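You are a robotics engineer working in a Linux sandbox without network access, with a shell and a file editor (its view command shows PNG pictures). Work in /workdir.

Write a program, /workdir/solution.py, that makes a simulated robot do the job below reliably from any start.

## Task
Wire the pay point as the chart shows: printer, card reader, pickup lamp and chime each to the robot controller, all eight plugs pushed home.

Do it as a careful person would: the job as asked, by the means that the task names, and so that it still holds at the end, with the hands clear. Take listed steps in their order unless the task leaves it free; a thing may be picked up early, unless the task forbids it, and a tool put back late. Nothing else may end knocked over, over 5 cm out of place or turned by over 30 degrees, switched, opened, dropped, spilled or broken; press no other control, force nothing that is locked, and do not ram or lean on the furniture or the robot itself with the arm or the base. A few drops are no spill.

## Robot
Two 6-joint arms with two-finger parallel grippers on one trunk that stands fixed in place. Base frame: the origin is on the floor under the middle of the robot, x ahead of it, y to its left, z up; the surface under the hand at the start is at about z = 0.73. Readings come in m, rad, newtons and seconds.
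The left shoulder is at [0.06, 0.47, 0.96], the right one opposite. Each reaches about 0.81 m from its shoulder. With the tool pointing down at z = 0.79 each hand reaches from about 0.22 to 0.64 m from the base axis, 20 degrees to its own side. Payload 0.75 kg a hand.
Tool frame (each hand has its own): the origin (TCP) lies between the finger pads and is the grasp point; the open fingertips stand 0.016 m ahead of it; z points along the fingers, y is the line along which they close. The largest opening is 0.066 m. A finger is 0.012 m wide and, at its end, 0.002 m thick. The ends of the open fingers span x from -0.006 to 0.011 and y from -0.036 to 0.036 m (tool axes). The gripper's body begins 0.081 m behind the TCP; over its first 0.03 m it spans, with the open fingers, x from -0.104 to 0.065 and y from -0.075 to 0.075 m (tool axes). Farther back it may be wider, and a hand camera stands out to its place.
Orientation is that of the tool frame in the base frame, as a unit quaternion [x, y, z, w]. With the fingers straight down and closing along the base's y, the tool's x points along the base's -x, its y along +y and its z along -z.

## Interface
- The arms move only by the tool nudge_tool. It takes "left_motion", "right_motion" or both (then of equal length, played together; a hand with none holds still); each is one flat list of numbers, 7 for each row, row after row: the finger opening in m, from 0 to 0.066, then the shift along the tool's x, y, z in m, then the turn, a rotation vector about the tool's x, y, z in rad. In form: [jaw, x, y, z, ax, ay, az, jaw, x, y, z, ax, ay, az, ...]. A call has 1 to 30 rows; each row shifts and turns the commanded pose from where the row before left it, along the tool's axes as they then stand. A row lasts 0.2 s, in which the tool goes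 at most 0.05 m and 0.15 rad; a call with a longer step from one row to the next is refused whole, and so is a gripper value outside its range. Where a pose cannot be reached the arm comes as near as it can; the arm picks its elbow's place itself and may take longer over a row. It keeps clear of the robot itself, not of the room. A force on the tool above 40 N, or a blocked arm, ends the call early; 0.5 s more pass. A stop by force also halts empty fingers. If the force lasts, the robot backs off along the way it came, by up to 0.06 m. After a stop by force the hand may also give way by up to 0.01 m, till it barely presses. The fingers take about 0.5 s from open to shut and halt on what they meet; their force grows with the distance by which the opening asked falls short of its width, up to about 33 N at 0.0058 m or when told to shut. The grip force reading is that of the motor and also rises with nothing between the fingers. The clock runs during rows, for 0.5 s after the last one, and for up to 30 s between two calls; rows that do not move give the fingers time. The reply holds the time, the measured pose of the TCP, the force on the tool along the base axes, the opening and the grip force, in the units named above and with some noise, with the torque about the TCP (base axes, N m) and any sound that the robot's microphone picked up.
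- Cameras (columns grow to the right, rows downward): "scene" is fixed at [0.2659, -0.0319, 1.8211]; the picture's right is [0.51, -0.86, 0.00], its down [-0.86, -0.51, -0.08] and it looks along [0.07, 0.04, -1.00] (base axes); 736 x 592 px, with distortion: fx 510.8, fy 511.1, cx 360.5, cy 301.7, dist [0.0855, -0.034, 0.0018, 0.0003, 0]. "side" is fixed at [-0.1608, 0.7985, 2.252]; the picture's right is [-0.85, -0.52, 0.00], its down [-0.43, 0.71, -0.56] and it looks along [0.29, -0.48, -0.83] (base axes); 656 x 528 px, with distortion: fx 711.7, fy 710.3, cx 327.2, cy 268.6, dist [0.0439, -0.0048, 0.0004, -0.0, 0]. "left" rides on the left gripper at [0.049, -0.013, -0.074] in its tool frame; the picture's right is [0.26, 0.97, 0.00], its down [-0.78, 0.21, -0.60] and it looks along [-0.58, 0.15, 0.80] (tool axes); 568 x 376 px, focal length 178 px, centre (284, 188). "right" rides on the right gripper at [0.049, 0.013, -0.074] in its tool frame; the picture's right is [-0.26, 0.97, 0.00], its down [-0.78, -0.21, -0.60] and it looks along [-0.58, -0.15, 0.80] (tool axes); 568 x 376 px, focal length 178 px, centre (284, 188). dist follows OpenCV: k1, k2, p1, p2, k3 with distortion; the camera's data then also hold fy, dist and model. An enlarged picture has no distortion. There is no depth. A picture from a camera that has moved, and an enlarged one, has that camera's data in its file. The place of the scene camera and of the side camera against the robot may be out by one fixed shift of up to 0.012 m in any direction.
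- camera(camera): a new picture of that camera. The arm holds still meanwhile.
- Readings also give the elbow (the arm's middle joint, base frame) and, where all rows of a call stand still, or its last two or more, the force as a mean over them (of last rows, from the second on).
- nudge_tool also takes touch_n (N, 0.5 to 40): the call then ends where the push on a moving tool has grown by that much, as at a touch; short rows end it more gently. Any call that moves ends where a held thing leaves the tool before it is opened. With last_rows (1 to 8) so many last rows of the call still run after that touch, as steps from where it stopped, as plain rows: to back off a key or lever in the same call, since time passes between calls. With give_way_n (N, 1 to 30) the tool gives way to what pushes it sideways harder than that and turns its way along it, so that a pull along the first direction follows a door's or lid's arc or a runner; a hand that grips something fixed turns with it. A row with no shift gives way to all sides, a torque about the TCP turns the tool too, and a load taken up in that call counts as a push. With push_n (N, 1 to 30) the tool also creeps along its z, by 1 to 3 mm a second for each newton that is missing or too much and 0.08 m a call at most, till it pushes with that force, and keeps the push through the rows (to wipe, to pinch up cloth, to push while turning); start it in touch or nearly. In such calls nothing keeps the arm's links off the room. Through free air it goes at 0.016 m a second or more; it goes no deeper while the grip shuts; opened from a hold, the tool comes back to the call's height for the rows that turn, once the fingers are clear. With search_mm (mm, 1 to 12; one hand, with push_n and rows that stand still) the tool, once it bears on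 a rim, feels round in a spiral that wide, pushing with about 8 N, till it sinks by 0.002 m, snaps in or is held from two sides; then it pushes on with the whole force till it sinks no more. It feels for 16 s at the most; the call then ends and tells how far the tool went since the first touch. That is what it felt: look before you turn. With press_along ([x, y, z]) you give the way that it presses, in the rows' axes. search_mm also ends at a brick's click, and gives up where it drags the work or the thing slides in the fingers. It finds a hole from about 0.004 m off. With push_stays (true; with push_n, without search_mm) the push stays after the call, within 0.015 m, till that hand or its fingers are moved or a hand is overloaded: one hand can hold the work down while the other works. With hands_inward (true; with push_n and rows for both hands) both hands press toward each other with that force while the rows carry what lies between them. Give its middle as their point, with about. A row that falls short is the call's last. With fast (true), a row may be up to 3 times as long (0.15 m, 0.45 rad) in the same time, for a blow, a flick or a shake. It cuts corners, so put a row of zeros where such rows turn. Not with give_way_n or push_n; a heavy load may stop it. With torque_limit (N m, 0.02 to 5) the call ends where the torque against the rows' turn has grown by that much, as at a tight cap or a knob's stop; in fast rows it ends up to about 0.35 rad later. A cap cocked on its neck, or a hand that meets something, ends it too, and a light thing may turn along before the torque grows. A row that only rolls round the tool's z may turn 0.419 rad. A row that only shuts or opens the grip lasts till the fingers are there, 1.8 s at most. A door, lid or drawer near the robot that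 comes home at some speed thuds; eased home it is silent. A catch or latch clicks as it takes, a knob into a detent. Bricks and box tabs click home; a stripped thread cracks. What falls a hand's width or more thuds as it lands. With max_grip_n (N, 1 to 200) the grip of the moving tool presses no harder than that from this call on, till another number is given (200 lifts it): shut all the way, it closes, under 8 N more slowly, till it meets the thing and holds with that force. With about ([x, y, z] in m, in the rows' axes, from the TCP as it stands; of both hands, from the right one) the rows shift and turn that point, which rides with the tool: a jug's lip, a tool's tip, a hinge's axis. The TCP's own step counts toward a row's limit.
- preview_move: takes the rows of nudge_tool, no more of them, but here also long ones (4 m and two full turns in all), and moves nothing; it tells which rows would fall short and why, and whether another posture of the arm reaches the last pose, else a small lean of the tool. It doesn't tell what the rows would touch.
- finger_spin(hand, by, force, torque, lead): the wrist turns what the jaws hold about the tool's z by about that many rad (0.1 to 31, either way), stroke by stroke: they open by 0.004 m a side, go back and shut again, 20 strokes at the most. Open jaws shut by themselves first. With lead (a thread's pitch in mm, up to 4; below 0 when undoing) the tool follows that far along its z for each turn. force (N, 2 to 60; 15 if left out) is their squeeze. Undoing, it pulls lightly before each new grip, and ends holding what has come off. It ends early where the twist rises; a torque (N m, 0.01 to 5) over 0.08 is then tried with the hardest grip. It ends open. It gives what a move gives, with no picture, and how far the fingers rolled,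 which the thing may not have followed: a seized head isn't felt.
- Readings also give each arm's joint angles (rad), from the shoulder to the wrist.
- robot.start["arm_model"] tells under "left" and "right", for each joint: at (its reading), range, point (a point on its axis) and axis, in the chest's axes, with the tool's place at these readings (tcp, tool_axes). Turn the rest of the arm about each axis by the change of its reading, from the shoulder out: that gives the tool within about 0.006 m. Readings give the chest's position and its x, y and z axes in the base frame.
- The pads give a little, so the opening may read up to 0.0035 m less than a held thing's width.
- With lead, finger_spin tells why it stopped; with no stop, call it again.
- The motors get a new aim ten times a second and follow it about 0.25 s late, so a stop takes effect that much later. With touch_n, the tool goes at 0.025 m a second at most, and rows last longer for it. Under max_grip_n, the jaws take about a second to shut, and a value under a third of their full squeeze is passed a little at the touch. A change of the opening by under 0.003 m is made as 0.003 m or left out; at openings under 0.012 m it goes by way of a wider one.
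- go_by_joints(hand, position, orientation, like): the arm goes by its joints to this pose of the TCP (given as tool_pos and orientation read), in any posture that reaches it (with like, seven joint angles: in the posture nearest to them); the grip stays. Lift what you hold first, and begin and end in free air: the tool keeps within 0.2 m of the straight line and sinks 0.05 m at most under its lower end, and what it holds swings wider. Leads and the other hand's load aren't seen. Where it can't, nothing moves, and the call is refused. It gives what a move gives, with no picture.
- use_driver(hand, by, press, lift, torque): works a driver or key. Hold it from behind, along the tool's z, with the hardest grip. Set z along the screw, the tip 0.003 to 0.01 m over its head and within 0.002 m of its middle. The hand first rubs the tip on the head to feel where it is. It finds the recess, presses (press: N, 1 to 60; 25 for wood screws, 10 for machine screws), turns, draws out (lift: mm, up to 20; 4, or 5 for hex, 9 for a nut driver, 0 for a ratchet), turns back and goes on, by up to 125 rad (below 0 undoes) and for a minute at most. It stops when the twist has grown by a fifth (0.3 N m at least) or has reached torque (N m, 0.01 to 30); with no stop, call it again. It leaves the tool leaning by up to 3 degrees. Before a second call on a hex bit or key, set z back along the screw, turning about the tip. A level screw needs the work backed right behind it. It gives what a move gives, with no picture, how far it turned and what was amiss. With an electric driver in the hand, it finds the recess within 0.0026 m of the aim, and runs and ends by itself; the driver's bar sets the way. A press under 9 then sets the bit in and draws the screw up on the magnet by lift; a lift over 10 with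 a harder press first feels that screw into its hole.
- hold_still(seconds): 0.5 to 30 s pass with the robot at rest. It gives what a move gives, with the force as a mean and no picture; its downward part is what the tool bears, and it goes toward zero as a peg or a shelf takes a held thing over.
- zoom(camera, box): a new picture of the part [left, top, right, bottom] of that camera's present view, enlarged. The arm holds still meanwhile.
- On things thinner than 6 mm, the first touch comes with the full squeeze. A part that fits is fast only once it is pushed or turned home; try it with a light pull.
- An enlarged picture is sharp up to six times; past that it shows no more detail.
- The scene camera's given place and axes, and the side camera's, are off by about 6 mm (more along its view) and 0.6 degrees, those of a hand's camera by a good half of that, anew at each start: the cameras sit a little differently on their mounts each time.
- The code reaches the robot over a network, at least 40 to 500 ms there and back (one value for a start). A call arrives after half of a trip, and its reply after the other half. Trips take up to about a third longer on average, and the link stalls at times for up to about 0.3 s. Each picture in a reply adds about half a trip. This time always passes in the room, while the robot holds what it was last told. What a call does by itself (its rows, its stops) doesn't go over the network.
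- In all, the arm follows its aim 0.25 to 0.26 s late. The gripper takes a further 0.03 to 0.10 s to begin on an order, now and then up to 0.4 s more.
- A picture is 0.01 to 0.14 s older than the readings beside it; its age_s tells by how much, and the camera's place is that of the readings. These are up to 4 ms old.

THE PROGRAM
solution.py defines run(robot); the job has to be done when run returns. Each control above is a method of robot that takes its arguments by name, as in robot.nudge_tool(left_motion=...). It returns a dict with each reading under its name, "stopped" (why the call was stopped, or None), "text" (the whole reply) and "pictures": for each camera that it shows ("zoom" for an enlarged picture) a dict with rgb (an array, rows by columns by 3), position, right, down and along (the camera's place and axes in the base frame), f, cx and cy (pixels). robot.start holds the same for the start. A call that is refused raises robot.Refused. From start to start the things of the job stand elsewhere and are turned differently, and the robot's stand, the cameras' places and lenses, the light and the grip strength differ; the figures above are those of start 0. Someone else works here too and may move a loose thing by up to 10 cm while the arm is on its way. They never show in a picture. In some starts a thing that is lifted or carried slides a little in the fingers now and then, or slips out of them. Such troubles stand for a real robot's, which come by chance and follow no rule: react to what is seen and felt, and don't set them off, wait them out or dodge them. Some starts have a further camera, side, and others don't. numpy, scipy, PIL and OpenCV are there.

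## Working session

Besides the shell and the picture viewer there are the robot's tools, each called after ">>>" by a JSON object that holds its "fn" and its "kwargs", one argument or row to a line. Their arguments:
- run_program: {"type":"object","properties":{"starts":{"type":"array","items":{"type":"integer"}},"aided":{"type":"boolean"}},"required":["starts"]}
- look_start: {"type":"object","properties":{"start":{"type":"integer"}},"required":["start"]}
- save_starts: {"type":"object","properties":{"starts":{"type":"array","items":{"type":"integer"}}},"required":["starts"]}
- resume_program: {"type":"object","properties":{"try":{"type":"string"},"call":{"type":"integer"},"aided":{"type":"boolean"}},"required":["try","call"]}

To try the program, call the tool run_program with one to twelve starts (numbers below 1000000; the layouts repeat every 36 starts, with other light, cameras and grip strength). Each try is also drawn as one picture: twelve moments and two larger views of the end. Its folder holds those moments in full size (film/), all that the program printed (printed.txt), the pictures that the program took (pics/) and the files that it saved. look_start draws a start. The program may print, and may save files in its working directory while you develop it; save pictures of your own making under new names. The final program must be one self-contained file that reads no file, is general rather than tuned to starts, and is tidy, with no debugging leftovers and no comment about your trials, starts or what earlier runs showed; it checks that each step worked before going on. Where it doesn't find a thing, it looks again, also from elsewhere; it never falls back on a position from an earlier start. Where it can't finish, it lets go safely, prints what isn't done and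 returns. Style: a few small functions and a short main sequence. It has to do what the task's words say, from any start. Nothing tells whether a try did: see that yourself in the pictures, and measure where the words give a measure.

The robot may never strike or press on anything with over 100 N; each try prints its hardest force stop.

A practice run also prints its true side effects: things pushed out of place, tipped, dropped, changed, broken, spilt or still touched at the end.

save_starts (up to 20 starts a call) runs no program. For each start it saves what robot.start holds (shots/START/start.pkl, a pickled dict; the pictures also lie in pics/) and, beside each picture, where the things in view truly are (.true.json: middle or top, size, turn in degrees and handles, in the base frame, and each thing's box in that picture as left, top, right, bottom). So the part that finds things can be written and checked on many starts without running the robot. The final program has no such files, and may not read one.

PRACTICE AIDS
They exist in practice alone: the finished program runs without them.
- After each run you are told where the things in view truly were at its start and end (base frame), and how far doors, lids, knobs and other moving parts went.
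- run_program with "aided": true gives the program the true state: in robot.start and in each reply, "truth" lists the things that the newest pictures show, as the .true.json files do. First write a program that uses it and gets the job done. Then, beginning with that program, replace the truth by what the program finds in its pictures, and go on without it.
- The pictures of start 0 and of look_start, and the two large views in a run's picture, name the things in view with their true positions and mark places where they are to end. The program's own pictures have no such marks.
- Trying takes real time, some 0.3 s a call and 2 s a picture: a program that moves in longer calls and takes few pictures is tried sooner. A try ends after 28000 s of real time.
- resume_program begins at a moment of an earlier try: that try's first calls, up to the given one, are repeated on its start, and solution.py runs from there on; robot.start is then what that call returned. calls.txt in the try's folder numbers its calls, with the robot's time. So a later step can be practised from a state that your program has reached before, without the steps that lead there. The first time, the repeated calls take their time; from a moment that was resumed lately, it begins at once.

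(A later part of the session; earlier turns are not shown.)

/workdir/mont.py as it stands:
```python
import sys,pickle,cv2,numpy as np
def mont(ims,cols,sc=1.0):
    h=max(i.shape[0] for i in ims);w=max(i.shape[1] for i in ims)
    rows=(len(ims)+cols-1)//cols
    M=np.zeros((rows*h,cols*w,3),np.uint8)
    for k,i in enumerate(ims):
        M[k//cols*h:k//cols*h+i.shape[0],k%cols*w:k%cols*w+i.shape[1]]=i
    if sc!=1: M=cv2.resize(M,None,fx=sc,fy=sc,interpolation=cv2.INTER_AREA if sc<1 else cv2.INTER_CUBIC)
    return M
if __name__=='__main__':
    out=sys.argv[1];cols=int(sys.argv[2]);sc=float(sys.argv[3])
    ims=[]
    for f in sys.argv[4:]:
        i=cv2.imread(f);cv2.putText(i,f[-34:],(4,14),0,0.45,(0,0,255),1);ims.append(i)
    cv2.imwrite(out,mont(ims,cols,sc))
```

View /workdir/v/a.png

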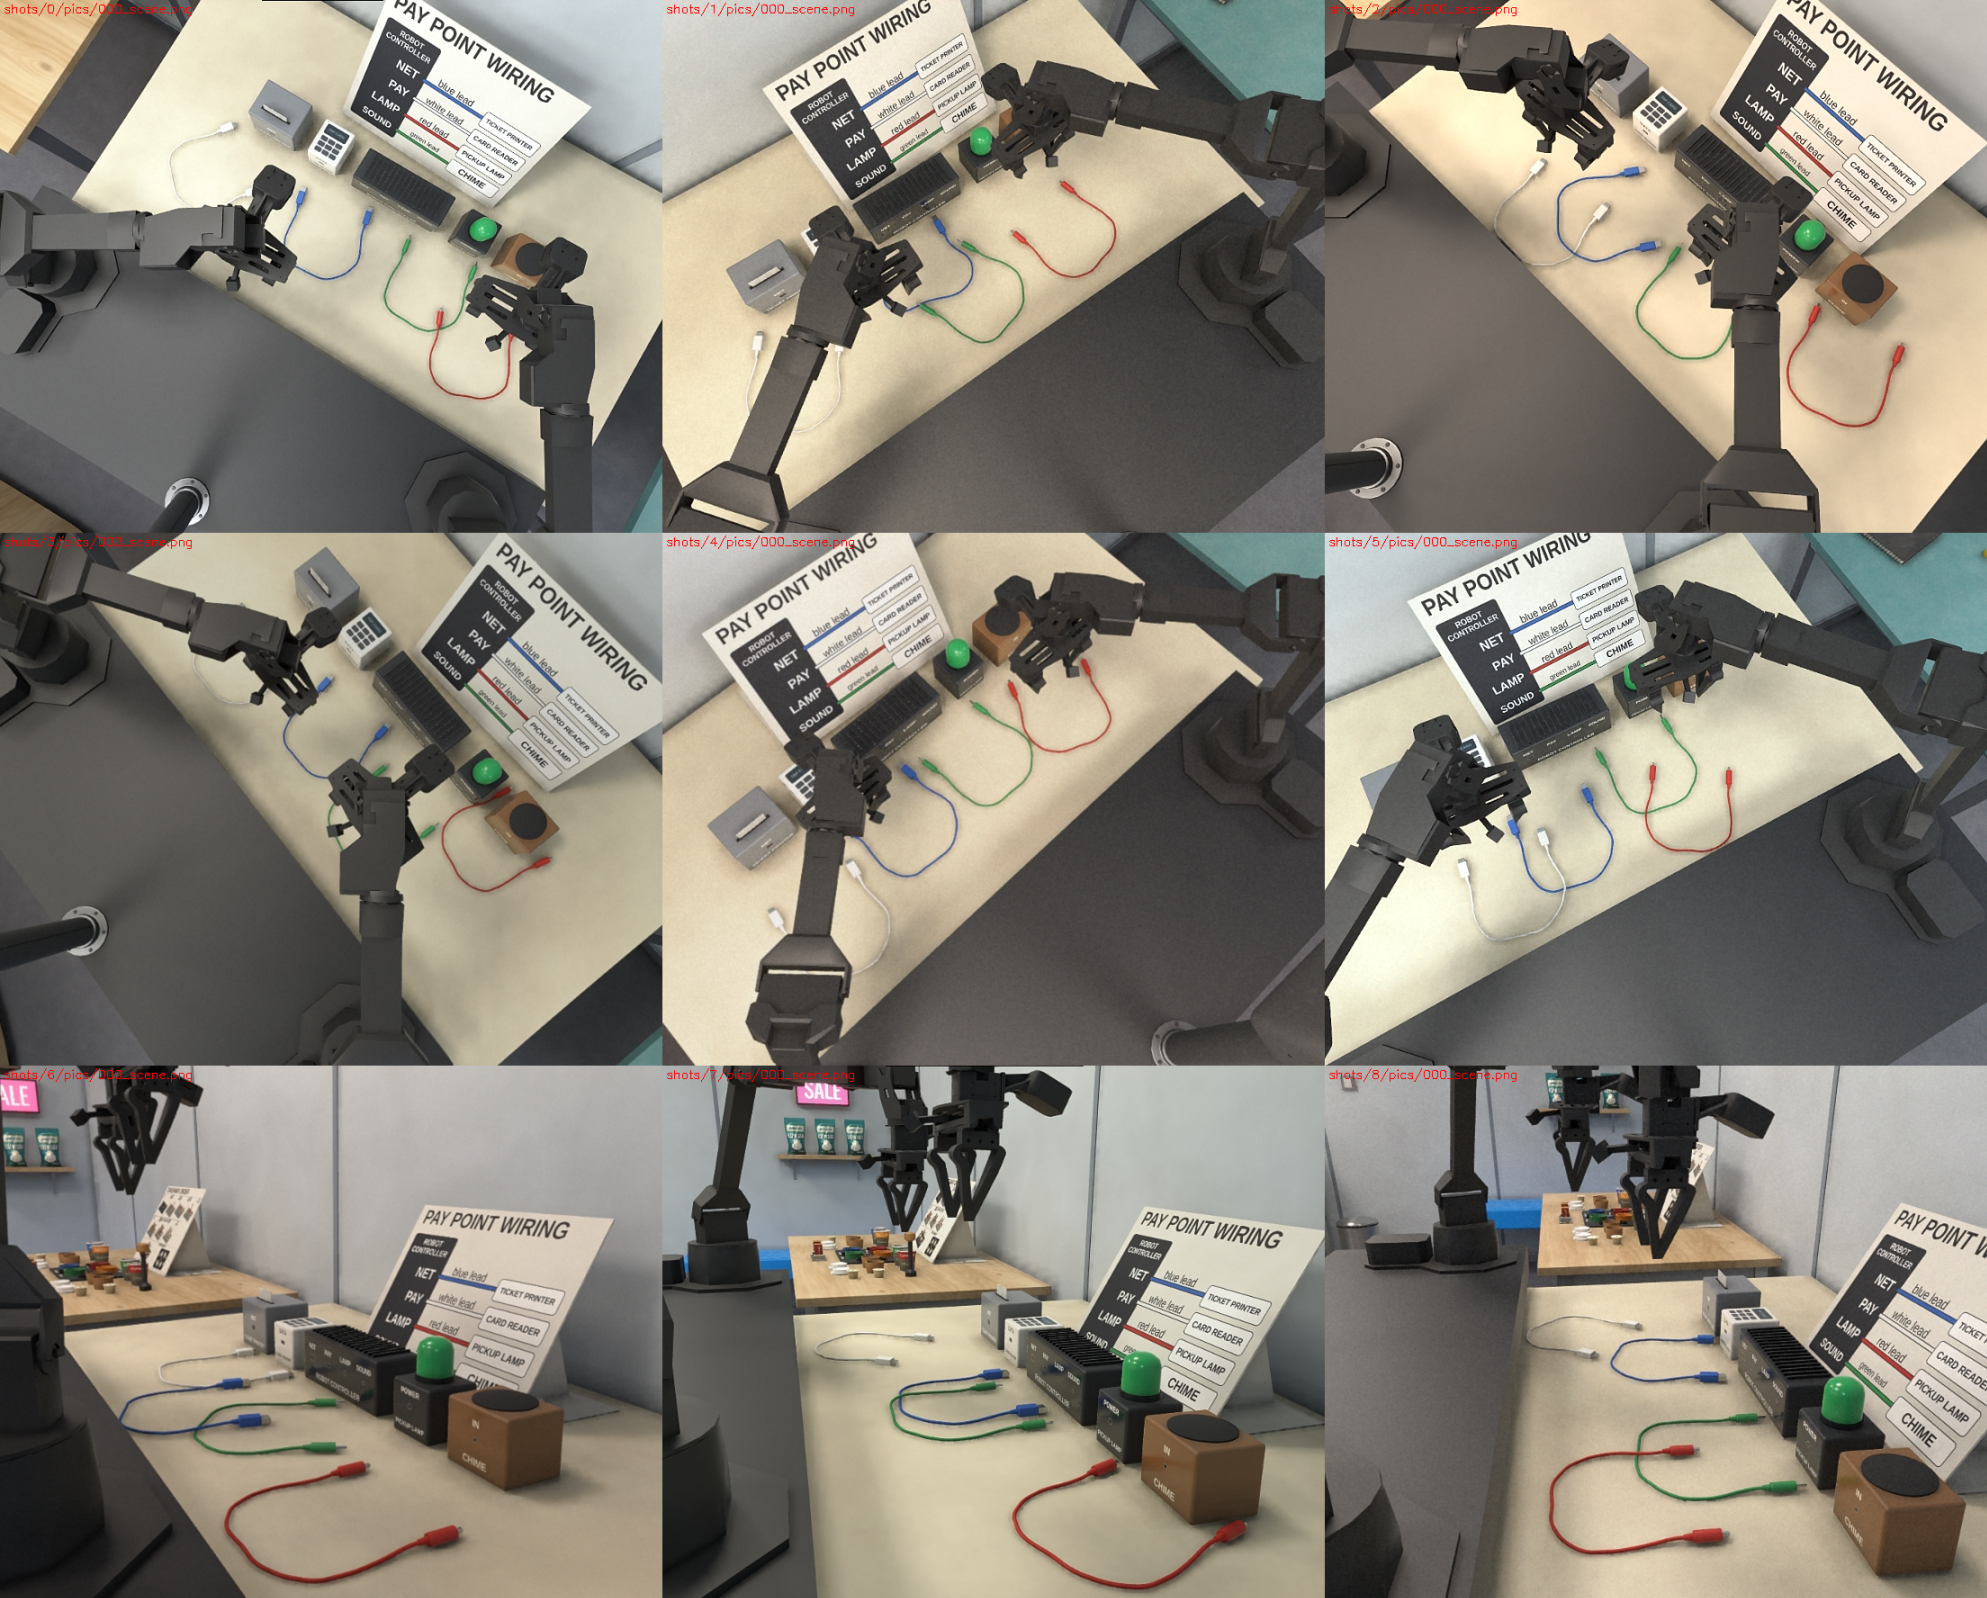

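```bash
cd /workdir; python3 mont.py v/a.png 4 0.68 $(for i in $(seq 9 20); do echo shots/$i/pics/000_scene.png; done); python3 mont.py v/b.png 4 0.68 $(for i in $(seq 21 35); do echo shots/$i/pics/000_scene.png; done)
python3 - <<'E'
import json,glob
names=set()
for s in range(36):
    T={}
    for f in glob.glob(f'shots/{s}/pics/*.true.json'):
        for t in json.load(open(f))['things']:
            names.add(t['name'])
            if 'plug' in t['name']: T[(t['name'],tuple(t['centre']))]=t
    print(s,' '.join(f"{k[0][0]}({k[1][0]:.2f},{k[1][1]:.2f},{int(k[1][2]*1000)-730},{t['yaw']+90:.0f})" for k,t in sorted(T.items())))
print(names)
E
```

```text
0 b(0.45,0.15,7,14) b(0.49,-0.01,7,14) g(0.48,-0.13,6,8) g(0.51,-0.29,6,8) r(0.38,-0.28,6,21) r(0.44,-0.43,6,21) w(0.41,0.25,6,-37) w(0.51,0.38,6,-37)
1 b(0.50,-0.07,7,-3) b(0.51,0.09,7,-3) g(0.36,0.05,6,24) g(0.43,-0.10,6,24) r(0.38,-0.20,6,13) r(0.42,-0.36,6,13) w(0.40,0.23,6,-36) w(0.49,0.37,6,-36)
2 b(0.38,-0.03,7,-34) b(0.47,0.11,7,-34) g(0.41,-0.07,6,11) g(0.44,-0.23,6,11) r(0.50,-0.34,6,18) r(0.55,-0.50,6,18) w(0.34,0.25,6,8) w(0.36,0.09,6,7)
3 b(0.46,0.12,7,10) b(0.49,-0.04,7,10) g(0.43,-0.27,6,0) g(0.43,-0.10,6,0) r(0.57,-0.46,6,-13) r(0.61,-0.30,6,-9) w(0.41,0.38,6,8) w(0.43,0.21,6,8)
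4 b(0.48,0.14,7,4) b(0.49,-0.02,7,5) g(0.47,-0.06,6,8) g(0.50,-0.22,6,8) r(0.41,-0.45,6,-24) r(0.48,-0.30,6,-24) w(0.41,0.19,6,-9) w(0.43,0.35,6,-9)
5 b(0.42,-0.04,7,-3) b(0.43,0.12,7,-3) g(0.49,-0.10,6,1) g(0.49,-0.27,6,1) r(0.32,-0.32,6,-32) r(0.40,-0.19,6,-32) w(0.38,0.08,6,-6) w(0.40,0.24,6,-6)
6 b(0.38,-0.10,7,-12) b(0.42,0.07,7,-11) g(0.42,-0.23,6,-29) g(0.51,-0.08,6,-29) r(0.42,-0.46,6,0) r(0.42,-0.30,6,0) w(0.50,0.07,6,-2) w(0.51,0.24,6,-2)
7 b(0.49,-0.10,7,0) b(0.49,0.07,7,3) g(0.46,0.01,6,3) g(0.48,-0.15,6,1) r(0.51,-0.29,6,21) r(0.57,-0.44,6,21) w(0.32,0.19,6,-35) w(0.42,0.32,6,-35)
8 b(0.48,0.03,7,-11) b(0.52,0.19,7,-11) g(0.50,-0.27,6,-2) g(0.51,-0.11,6,-2) r(0.39,-0.34,6,-2) r(0.40,-0.18,7,0) w(0.29,0.16,6,-36) w(0.39,0.29,6,-36)
9 b(0.42,0.23,7,7) b(0.45,0.06,7,7) g(0.42,0.11,6,6) g(0.43,-0.05,6,6) r(0.40,-0.35,6,-1) r(0.40,-0.19,6,-1) w(0.45,0.34,6,-20) w(0.50,0.50,6,-20)
10 b(0.49,0.05,7,6) b(0.50,-0.11,7,6) g(0.43,-0.10,6,30) g(0.51,-0.25,6,29) r(0.38,-0.37,6,-3) r(0.38,-0.21,7,-2) w(0.46,0.37,6,13) w(0.50,0.21,6,13)
11 b(0.42,0.01,7,0) b(0.42,0.17,7,0) g(0.42,-0.07,6,25) g(0.48,-0.22,6,26) r(0.42,-0.30,6,-24) r(0.49,-0.15,6,-23) w(0.49,0.14,6,-3) w(0.50,0.30,6,-3)
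12 b(0.38,-0.13,7,-25) b(0.44,0.01,7,-25) g(0.49,-0.38,6,-2) g(0.50,-0.22,6,-2) r(0.46,-0.60,6,-16) r(0.50,-0.44,6,-16) w(0.47,0.29,6,6) w(0.49,0.13,6,6)
13 b(0.45,0.05,7,12) b(0.48,-0.11,7,3) g(0.48,-0.23,6,-3) g(0.49,-0.06,6,-3) r(0.39,-0.31,6,13) r(0.42,-0.47,6,13) w(0.48,0.23,6,-7) w(0.50,0.39,6,-7)
14 b(0.47,0.12,7,7) b(0.48,-0.05,7,-2) g(0.47,-0.14,6,-6) g(0.48,0.03,6,-7) r(0.34,-0.37,6,-17) r(0.39,-0.21,6,-17) w(0.39,0.37,6,9) w(0.42,0.21,6,9)
15 b(0.46,0.10,7,17) b(0.51,-0.06,7,17) g(0.42,0.02,6,14) g(0.46,-0.14,6,13) r(0.45,-0.40,6,-17) r(0.50,-0.24,6,-17) w(0.35,0.34,6,16) w(0.40,0.19,6,16)
16 b(0.40,0.14,7,18) b(0.45,-0.01,7,18) g(0.48,-0.10,6,8) g(0.50,-0.26,6,8) r(0.46,-0.33,6,-43) r(0.56,-0.18,6,-34) w(0.46,0.34,6,29) w(0.54,0.20,6,29)
17 b(0.45,-0.03,7,-16) b(0.50,0.13,7,-16) g(0.50,-0.11,6,2) g(0.50,-0.27,6,2) r(0.33,-0.32,6,-39) r(0.43,-0.19,6,-39) w(0.38,0.07,6,-28) w(0.45,0.22,6,-27)
18 b(0.46,0.15,7,4) b(0.47,-0.01,7,4) g(0.38,0.01,6,22) g(0.45,-0.14,6,22) r(0.41,-0.32,6,1) r(0.41,-0.48,6,1) w(0.41,0.21,6,-22) w(0.47,0.36,6,-22)
19 b(0.41,-0.03,7,-18) b(0.46,0.12,7,-18) g(0.47,-0.14,6,-3) g(0.47,0.02,6,-3) r(0.43,-0.27,6,2) r(0.44,-0.44,6,2) w(0.42,0.35,6,3) w(0.43,0.19,6,3)
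20 b(0.46,-0.02,7,-5) b(0.48,0.14,7,-5) g(0.44,-0.14,6,-9) g(0.47,0.02,6,-9) r(0.40,-0.22,6,3) r(0.41,-0.38,6,3) w(0.40,0.36,6,15) w(0.44,0.21,6,15)
21 b(0.40,-0.12,7,-9) b(0.42,0.05,7,-9) g(0.41,-0.07,6,26) g(0.47,-0.22,6,22) r(0.49,-0.33,6,-26) r(0.56,-0.18,6,-25) w(0.48,0.20,6,-22) w(0.54,0.35,6,-22)
22 b(0.49,0.29,7,8) b(0.51,0.13,7,8) g(0.36,0.15,6,17) g(0.41,-0.01,6,14) r(0.42,-0.25,6,-10) r(0.45,-0.09,6,-10) w(0.48,0.20,6,-4) w(0.49,0.36,6,-4)
23 b(0.42,0.03,7,29) b(0.50,-0.11,7,29) g(0.40,-0.06,6,22) g(0.46,-0.21,6,21) r(0.58,-0.44,6,-17) r(0.63,-0.29,6,-17) w(0.48,0.20,6,-14) w(0.52,0.36,6,-14)
24 b(0.39,-0.11,7,-20) b(0.44,0.04,7,-18) g(0.46,-0.25,6,-6) g(0.47,-0.08,6,-6) r(0.30,-0.31,6,-36) r(0.39,-0.18,6,-34) w(0.47,0.24,6,-30) w(0.56,0.38,6,-30)
25 b(0.42,-0.03,7,-11) b(0.44,0.13,7,-9) g(0.43,-0.09,6,6) g(0.45,-0.25,6,6) r(0.32,-0.43,6,-31) r(0.40,-0.29,7,-32) w(0.36,0.33,6,28) w(0.43,0.18,7,24)
26 b(0.45,0.11,7,-9) b(0.48,0.27,7,-10) g(0.51,-0.03,6,6) g(0.53,-0.19,6,5) r(0.47,-0.10,6,9) r(0.48,-0.23,6,15) w(0.46,0.49,6,2) w(0.46,0.33,6,2)
27 b(0.48,0.07,7,8) b(0.51,-0.10,7,8) g(0.46,-0.04,6,3) g(0.47,-0.20,6,3) r(0.31,-0.28,6,-30) r(0.39,-0.14,6,-30) w(0.39,0.28,6,31) w(0.48,0.14,6,31)
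28 b(0.47,0.10,7,10) b(0.50,-0.06,7,10) g(0.42,-0.09,6,10) g(0.45,-0.28,6,-3) r(0.46,-0.43,6,-35) r(0.56,-0.30,6,-34) w(0.38,0.37,6,13) w(0.42,0.21,6,13)
29 b(0.38,-0.11,7,-25) b(0.45,0.04,7,-25) g(0.46,-0.10,6,21) g(0.51,-0.25,6,22) r(0.39,-0.45,6,-12) r(0.42,-0.29,6,-12) w(0.46,0.20,6,-11) w(0.49,0.37,6,-11)
30 b(0.44,-0.04,7,-4) b(0.45,0.12,7,-4) g(0.43,-0.14,6,-15) g(0.47,0.02,6,-15) r(0.51,-0.29,6,23) r(0.57,-0.45,6,23) w(0.42,0.21,6,-9) w(0.45,0.37,6,-9)
31 b(0.40,-0.04,7,-29) b(0.49,0.10,7,-32) g(0.43,-0.25,6,-3) g(0.44,-0.09,6,-3) r(0.37,-0.20,6,26) r(0.44,-0.34,6,26) w(0.43,0.21,6,3) w(0.44,0.35,6,-4)
32 b(0.44,-0.14,7,-18) b(0.49,0.02,7,-18) g(0.43,-0.24,6,-9) g(0.46,-0.08,6,-9) r(0.53,-0.30,6,5) r(0.55,-0.46,6,5) w(0.39,0.19,6,-24) w(0.46,0.34,6,-24)
33 b(0.41,0.12,7,18) b(0.46,-0.03,7,18) g(0.44,0.03,6,20) g(0.50,-0.13,6,20) r(0.44,-0.24,6,37) r(0.53,-0.37,6,37) w(0.45,0.30,6,-10) w(0.48,0.47,6,-10)
34 b(0.46,0.06,7,11) b(0.49,-0.11,7,15) g(0.44,-0.01,6,23) g(0.47,-0.16,6,26) r(0.33,-0.40,6,-28) r(0.41,-0.26,7,-27) w(0.46,0.33,6,8) w(0.48,0.17,6,8)
35 b(0.41,0.07,7,-5) b(0.42,0.24,7,-5) g(0.43,-0.15,6,-13) g(0.47,0.01,6,-13) r(0.31,-0.21,6,-38) r(0.41,-0.08,6,-38) w(0.44,0.45,6,11) w(0.47,0.29,6,11)
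{'white plug', 'blue lead', 'white lead', 'green lead', 'green plug', 'red plug', 'blue plug', 'red lead', 'wiring chart'}
```

View /workdir/v/a.png

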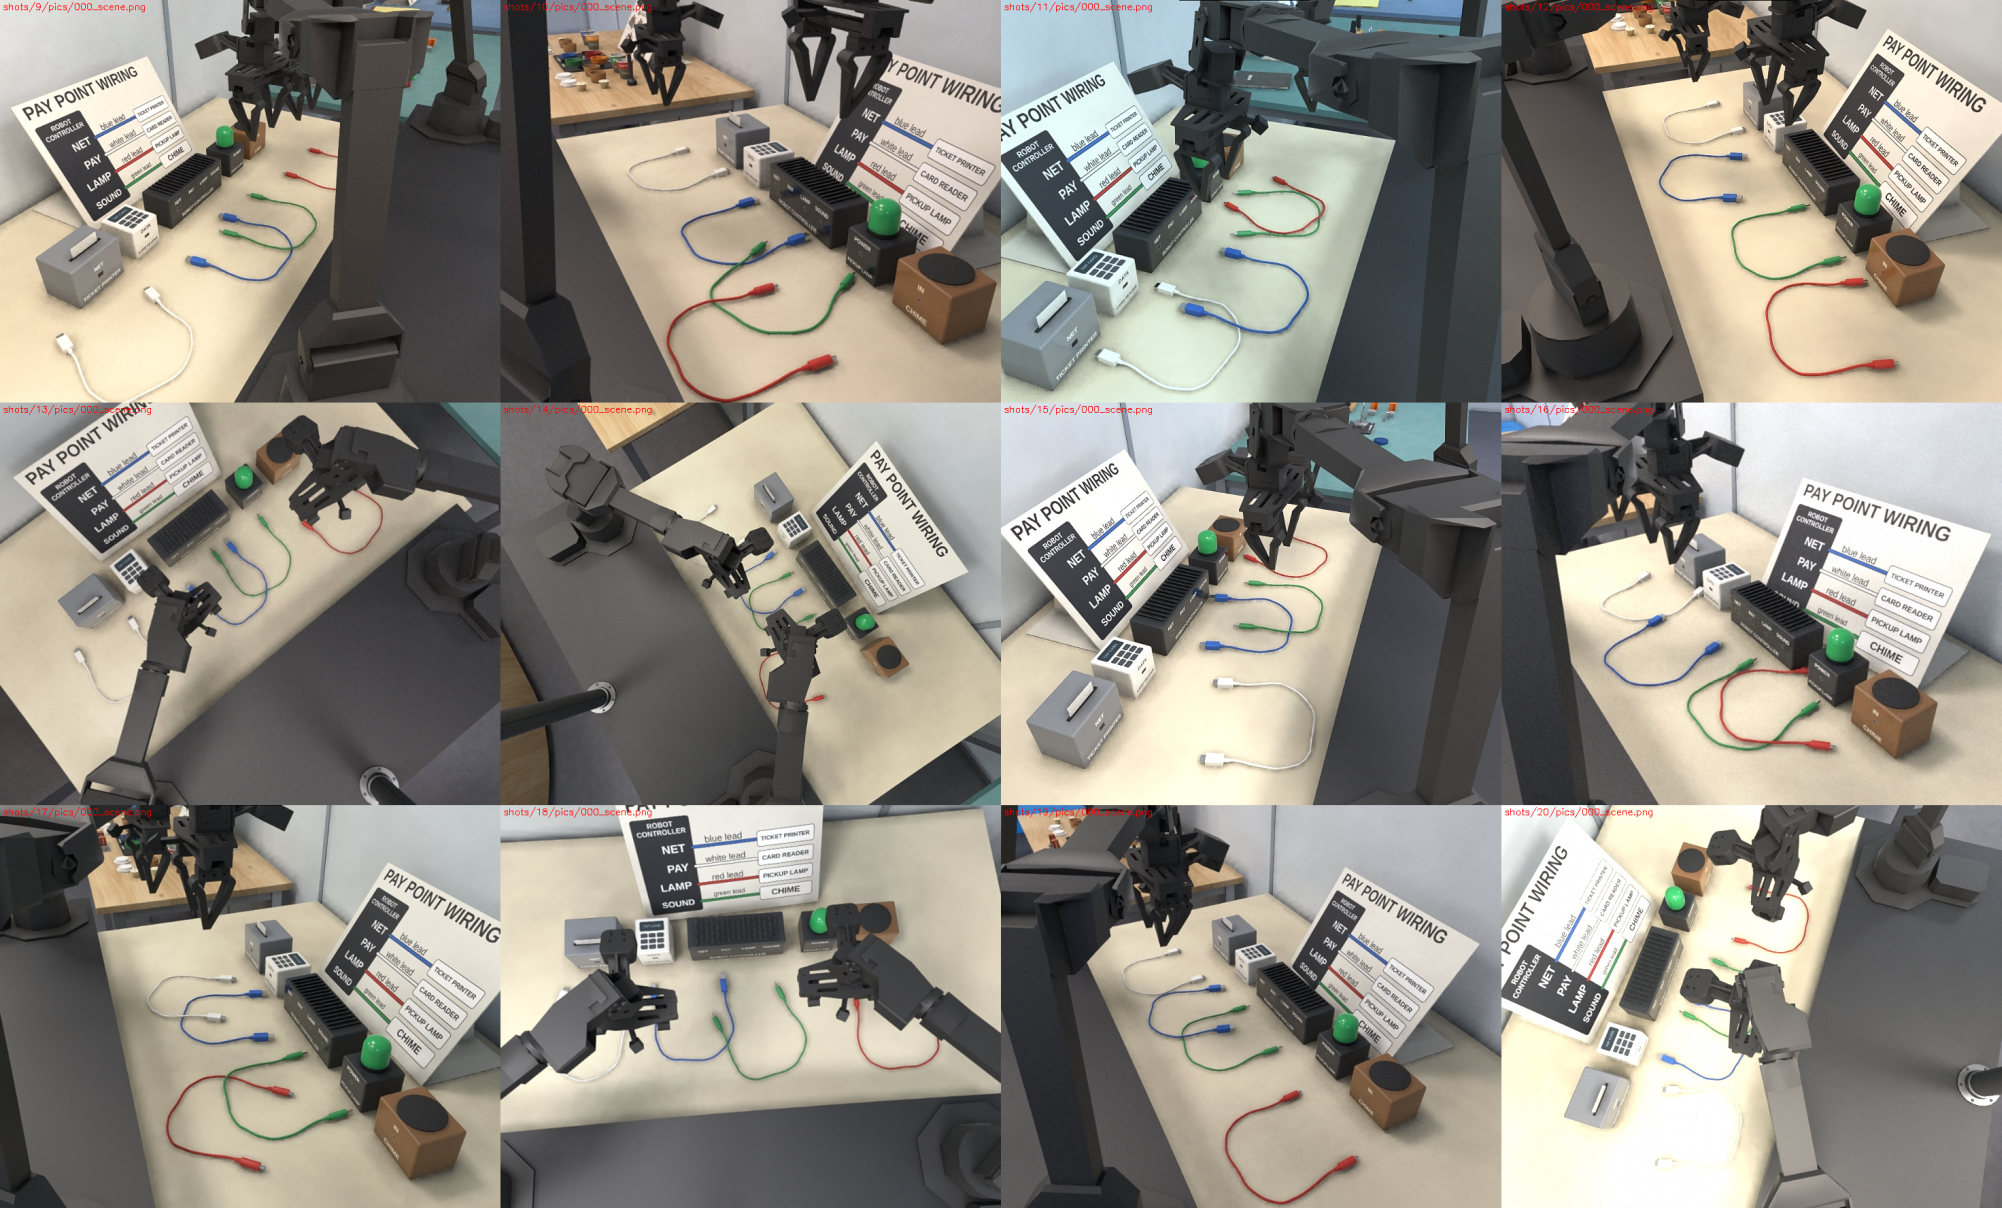

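View /workdir/v/b.png

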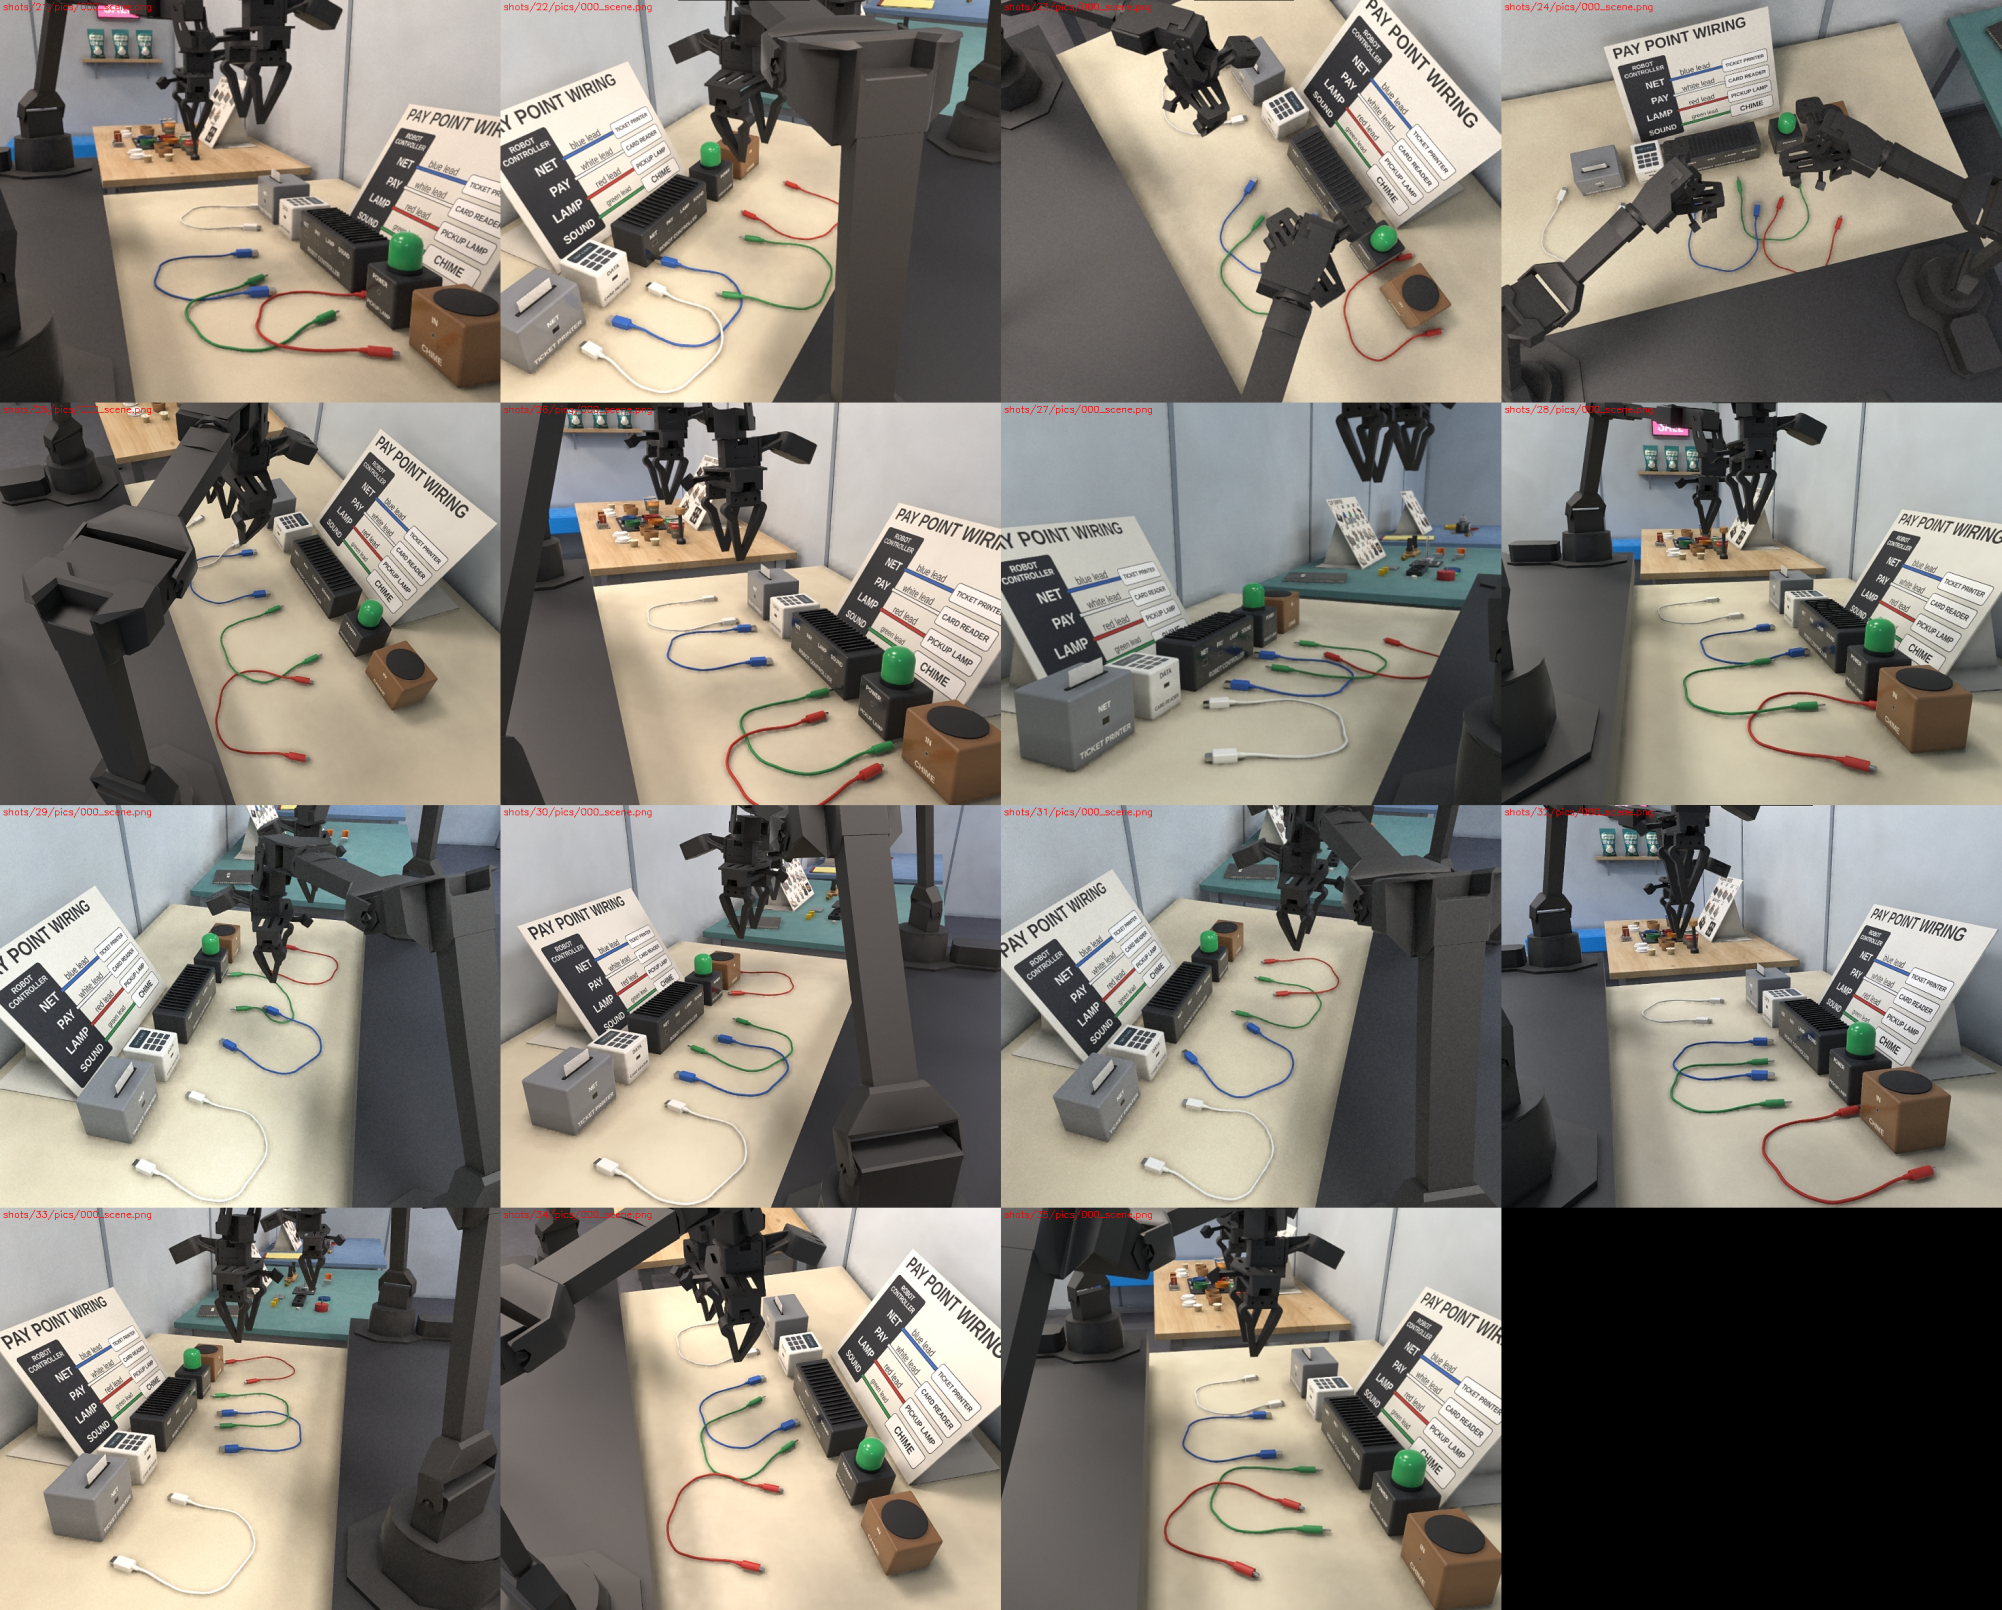

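```bash
cd /workdir; cat > geo.py <<'E'
import numpy as np, cv2, pickle, json
from scipy.spatial.transform import Rotation as Rot
def camR(p): return np.array([p['right'],p['down'],p['along']],float).T
def K(p): return np.array([[p['f'],0,p['cx']],[0,p.get('fy',p['f']),p['cy']],[0,0,1.]])
def proj(p,X):
    X=np.atleast_2d(X).astype(float)
    Y=(X-np.array(p['position']))@camR(p)
    uv,_=cv2.projectPoints(Y,np.zeros(3),np.zeros(3),K(p),np.array(p.get('dist',np.zeros(5)),float))
    return uv[:,0]
def ray(p,uv):
    uv=np.atleast_2d(uv).astype(float)
    n=cv2.undistortPoints(uv[:,None],K(p),np.array(p.get('dist',np.zeros(5)),float))[:,0]
    return np.c_[n,np.ones(len(n))]@camR(p).T
def onz(p,uv,z):
    d=ray(p,uv);o=np.array(p['position'])
    return o+d*((z-o[2])/d[:,2])[:,None]
def start(s): return pickle.load(open(f'/workdir/shots/{s}/start.pkl','rb'))
def ortho(p,z,x0=0.2,x1=0.85,y0=-0.6,y1=0.6,res=0.001):
    xs=np.arange(x1,x0,-res);ys=np.arange(y1,y0,-res)
    X,Y=np.meshgrid(xs,ys,indexing='ij')
    uv=proj(p,np.c_[X.ravel(),Y.ravel(),np.full(X.size,z)]).reshape(*X.shape,2).astype(np.float32)
    return cv2.remap(p['rgb'],uv[...,0],uv[...,1],cv2.INTER_CUBIC)
E
python3 - <<'E'
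from geo import *
from mont import mont
ims=[]
for s in [0,3,18,20,13,14]:
    d=start(s)
    o=ortho(d['pictures']['scene'],0.79,0.45,0.8,-0.55,0.5)[...,::-1].copy()
    for x in np.arange(0.5,0.8,0.05): cv2.line(o,(0,int((0.8-x)*1000)),(1050,int((0.8-x)*1000)),(0,0,255),1);cv2.putText(o,f'{x:.2f}',(0,int((0.8-x)*1000)),0,0.4,(0,0,255))
    for y in np.arange(-0.5,0.5,0.1): cv2.line(o,(int((0.5-y)*1000),0),(int((0.5-y)*1000),350),(0,0,255),1);cv2.putText(o,f'{y:.1f}',(int((0.5-y)*1000),340),0,0.4,(0,0,255))
    ims.append(o)
cv2.imwrite('v/a.png',mont(ims,2,0.95))
import glob
for s in range(36):
    for f in glob.glob(f'shots/{s}/pics/*.true.json'):
        t=[t for t in json.load(open(f))['things'] if 'chart' in t['name']]
        if t: print(s,t[0]);break
E
```

```text
1 {'name': 'wiring chart', 'centre': [0.754, -0.133, 0.863], 'size': [0.42, 0.193, 0.265], 'yaw': -86.0, 'tilt': 0, 'foot_top_z': [0.73, 0.995], 'box': [398, 135, 566, 344]}
2 {'name': 'wiring chart', 'centre': [0.76, -0.128, 0.863], 'size': [0.42, 0.193, 0.265], 'yaw': -93.0, 'tilt': 0, 'foot_top_z': [0.73, 0.995], 'box': [-10, 66, 205, 348]}
5 {'name': 'wiring chart', 'centre': [0.754, -0.123, 0.863], 'size': [0.42, 0.193, 0.265], 'yaw': -86.0, 'tilt': 0, 'foot_top_z': [0.73, 0.995], 'box': [408, 96, 646, 365]}
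10 {'name': 'wiring chart', 'centre': [0.742, -0.101, 0.863], 'size': [0.42, 0.193, 0.265], 'yaw': -94.0, 'tilt': 0, 'foot_top_z': [0.73, 0.995], 'box': [113, 132, 261, 303]}
29 {'name': 'wiring chart', 'centre': [0.77, 0.058, 0.863], 'size': [0.42, 0.193, 0.265], 'yaw': -89.0, 'tilt': 0, 'foot_top_z': [0.73, 0.995], 'box': [431, 61, 646, 298]}
30 {'name': 'wiring chart', 'centre': [0.754, -0.1, 0.863], 'size': [0.42, 0.193, 0.265], 'yaw': -87.0, 'tilt': 0, 'foot_top_z': [0.73, 0.995], 'box': [404, 87, 612, 328]}
```

View /workdir/v/a.png

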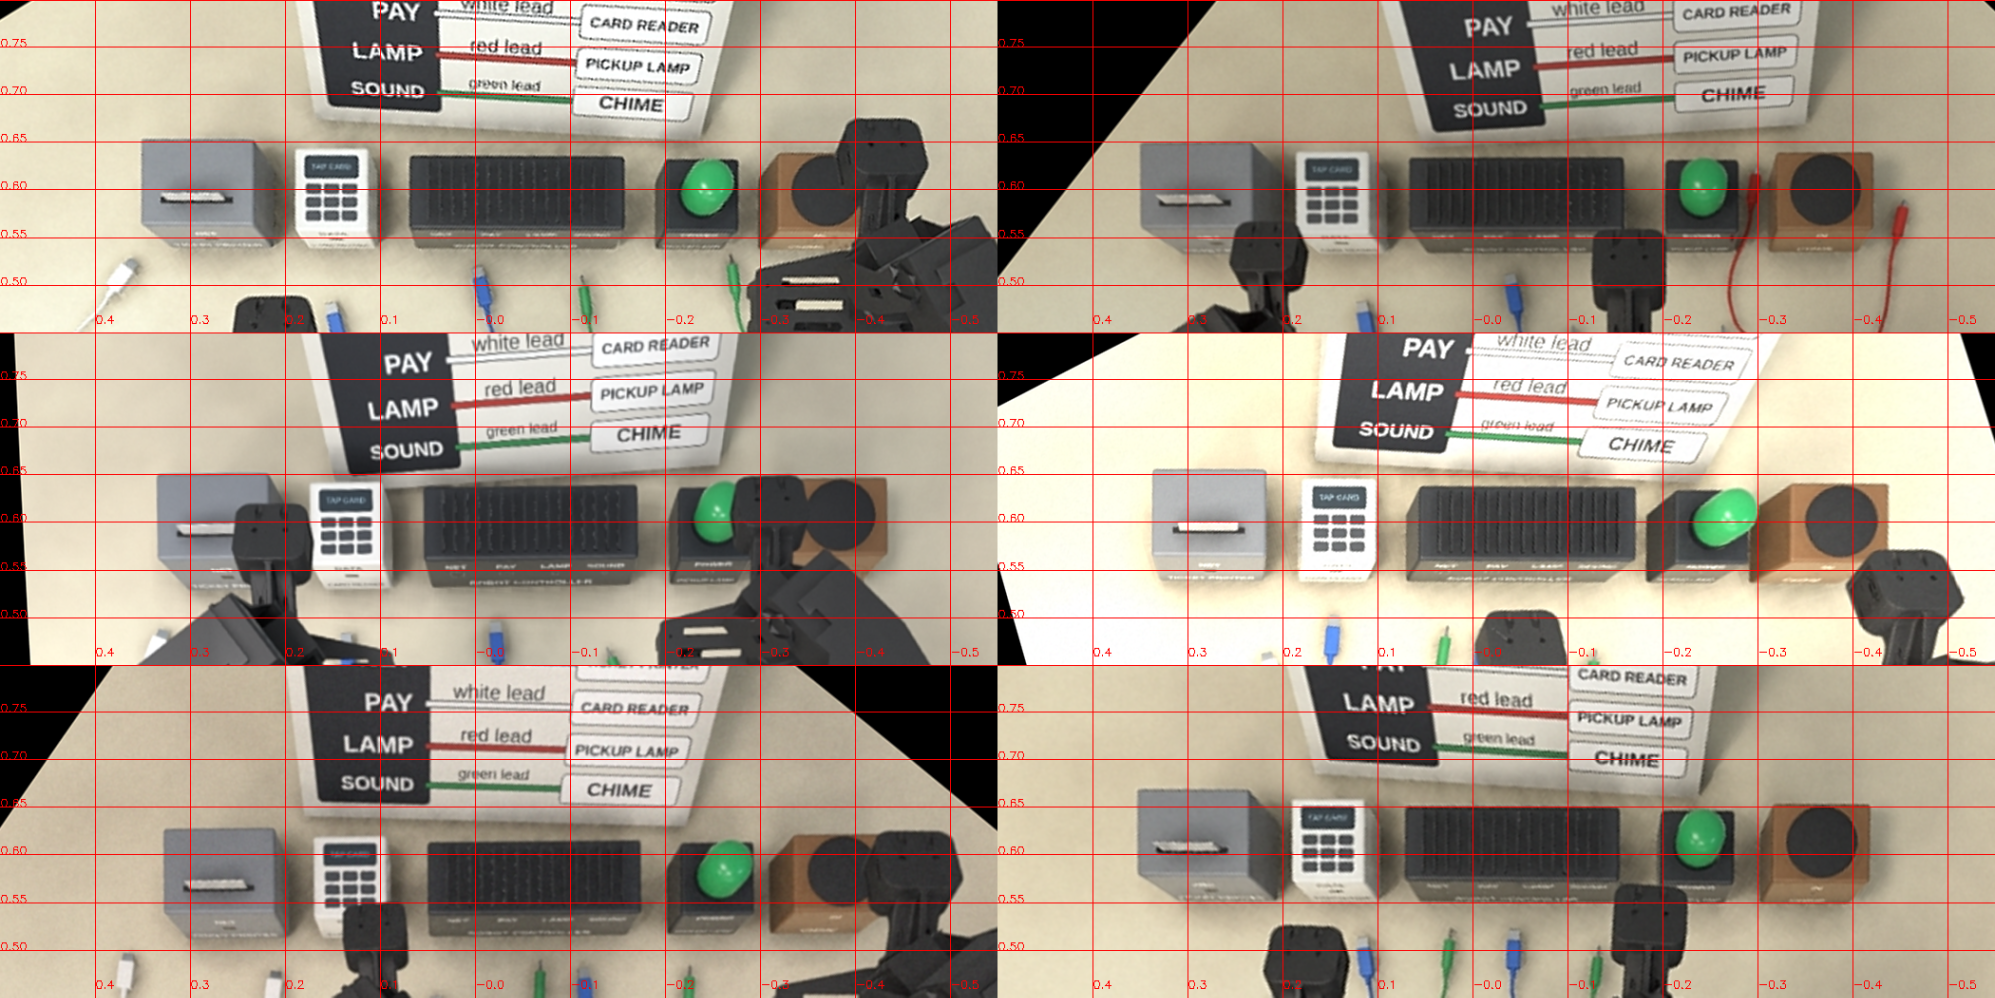

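```bash
cd /workdir; cat > solution.py <<'E'
import numpy as np, time, pickle
from scipy.spatial.transform import Rotation as Rot
np.set_printoptions(precision=4,suppress=True,linewidth=200)
def pose(r,h): return np.array(r[h+'_tool_pos']),Rot.from_quat(r[h+'_orientation'])
def ori(tilt,yaw=0): return Rot.from_euler('z',yaw,degrees=True)*Rot.from_euler('y',180-tilt,degrees=True)
def rows(p0,R0,p1,R1,jaw,step=0.03,astep=0.12):
    rv=(R0.inv()*R1).as_rotvec()
    n=int(max(1,np.ceil(np.linalg.norm(p1-p0)/step),np.ceil(np.linalg.norm(rv)/astep)))
    out=[];R=R0
    for i in range(n):
        out+=[jaw,*R.inv().apply((p1-p0)/n),*(rv/n)];R=R*Rot.from_rotvec(rv/n)
    return [float(v) for v in out]
def run(robot):
    log=[]
    cmd={h:pose(robot.start,h) for h in('left','right')}
    def go(h,p,R,jaw=0.066,**k):
        p=np.array(p,float)
        m=rows(*cmd[h],p,R,jaw)
        print('PREVIEW',robot.preview_move(**{h+'_motion':m})['text'])
        t=time.time()
        r=robot.nudge_tool(**{h+'_motion':m},**k);cmd[h]=(p,R)
        q,Q=pose(r,h)
        print(h,p,'err',(q-p)*1000,np.degrees((Q*R.inv()).as_rotvec()),r['stopped'],list(r['pictures']),r['time_s'],time.time()-t)
        log.append(r)
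        return r
    def shot(h,boxes):
        r=robot.camera(camera=h);log.append(r)
        for b in boxes:
            r=robot.zoom(camera=h,box=b);log.append(r)
            print({k:(v if k!='rgb' else v.shape) for k,v in r['pictures']['zoom'].items()})
        return r
    r=go('left',[0.42,0.27,0.90],ori(35));print(r['text']);print(r.keys())
    r=go('left',[0.48,0.29,0.80],ori(35))
    r=shot('left',[[184,100,384,232],[234,130,334,196]]);print(r['text'])
    r=go('left',[0.48,0.14,0.80],ori(35))
    r=shot('left',[[184,100,384,232]])
    r=go('left',[0.48,0.01,0.80],ori(40))
    r=shot('left',[[134,90,434,288],[184,100,384,232]])
    r=go('left',[0.35,0.25,0.95],ori(35))
    r=go('right',[0.42,-0.3,0.90],ori(35))
    r=go('right',[0.48,-0.37,0.80],ori(35))
    r=shot('right',[[184,100,384,232]])
    r=go('right',[0.48,-0.24,0.80],ori(35))
    r=shot('right',[[184,100,384,232]])
    r=go('right',[0.48,-0.09,0.80],ori(35))
    r=shot('right',[[134,90,434,288],[184,100,384,232]])
    r=go('right',[0.48,-0.09,0.80],ori(35),0.0)
    r=shot('scene',[[300,100,600,340]])
    pickle.dump(log,open('log.pkl','wb'))
E
```

```text
(no output)
```

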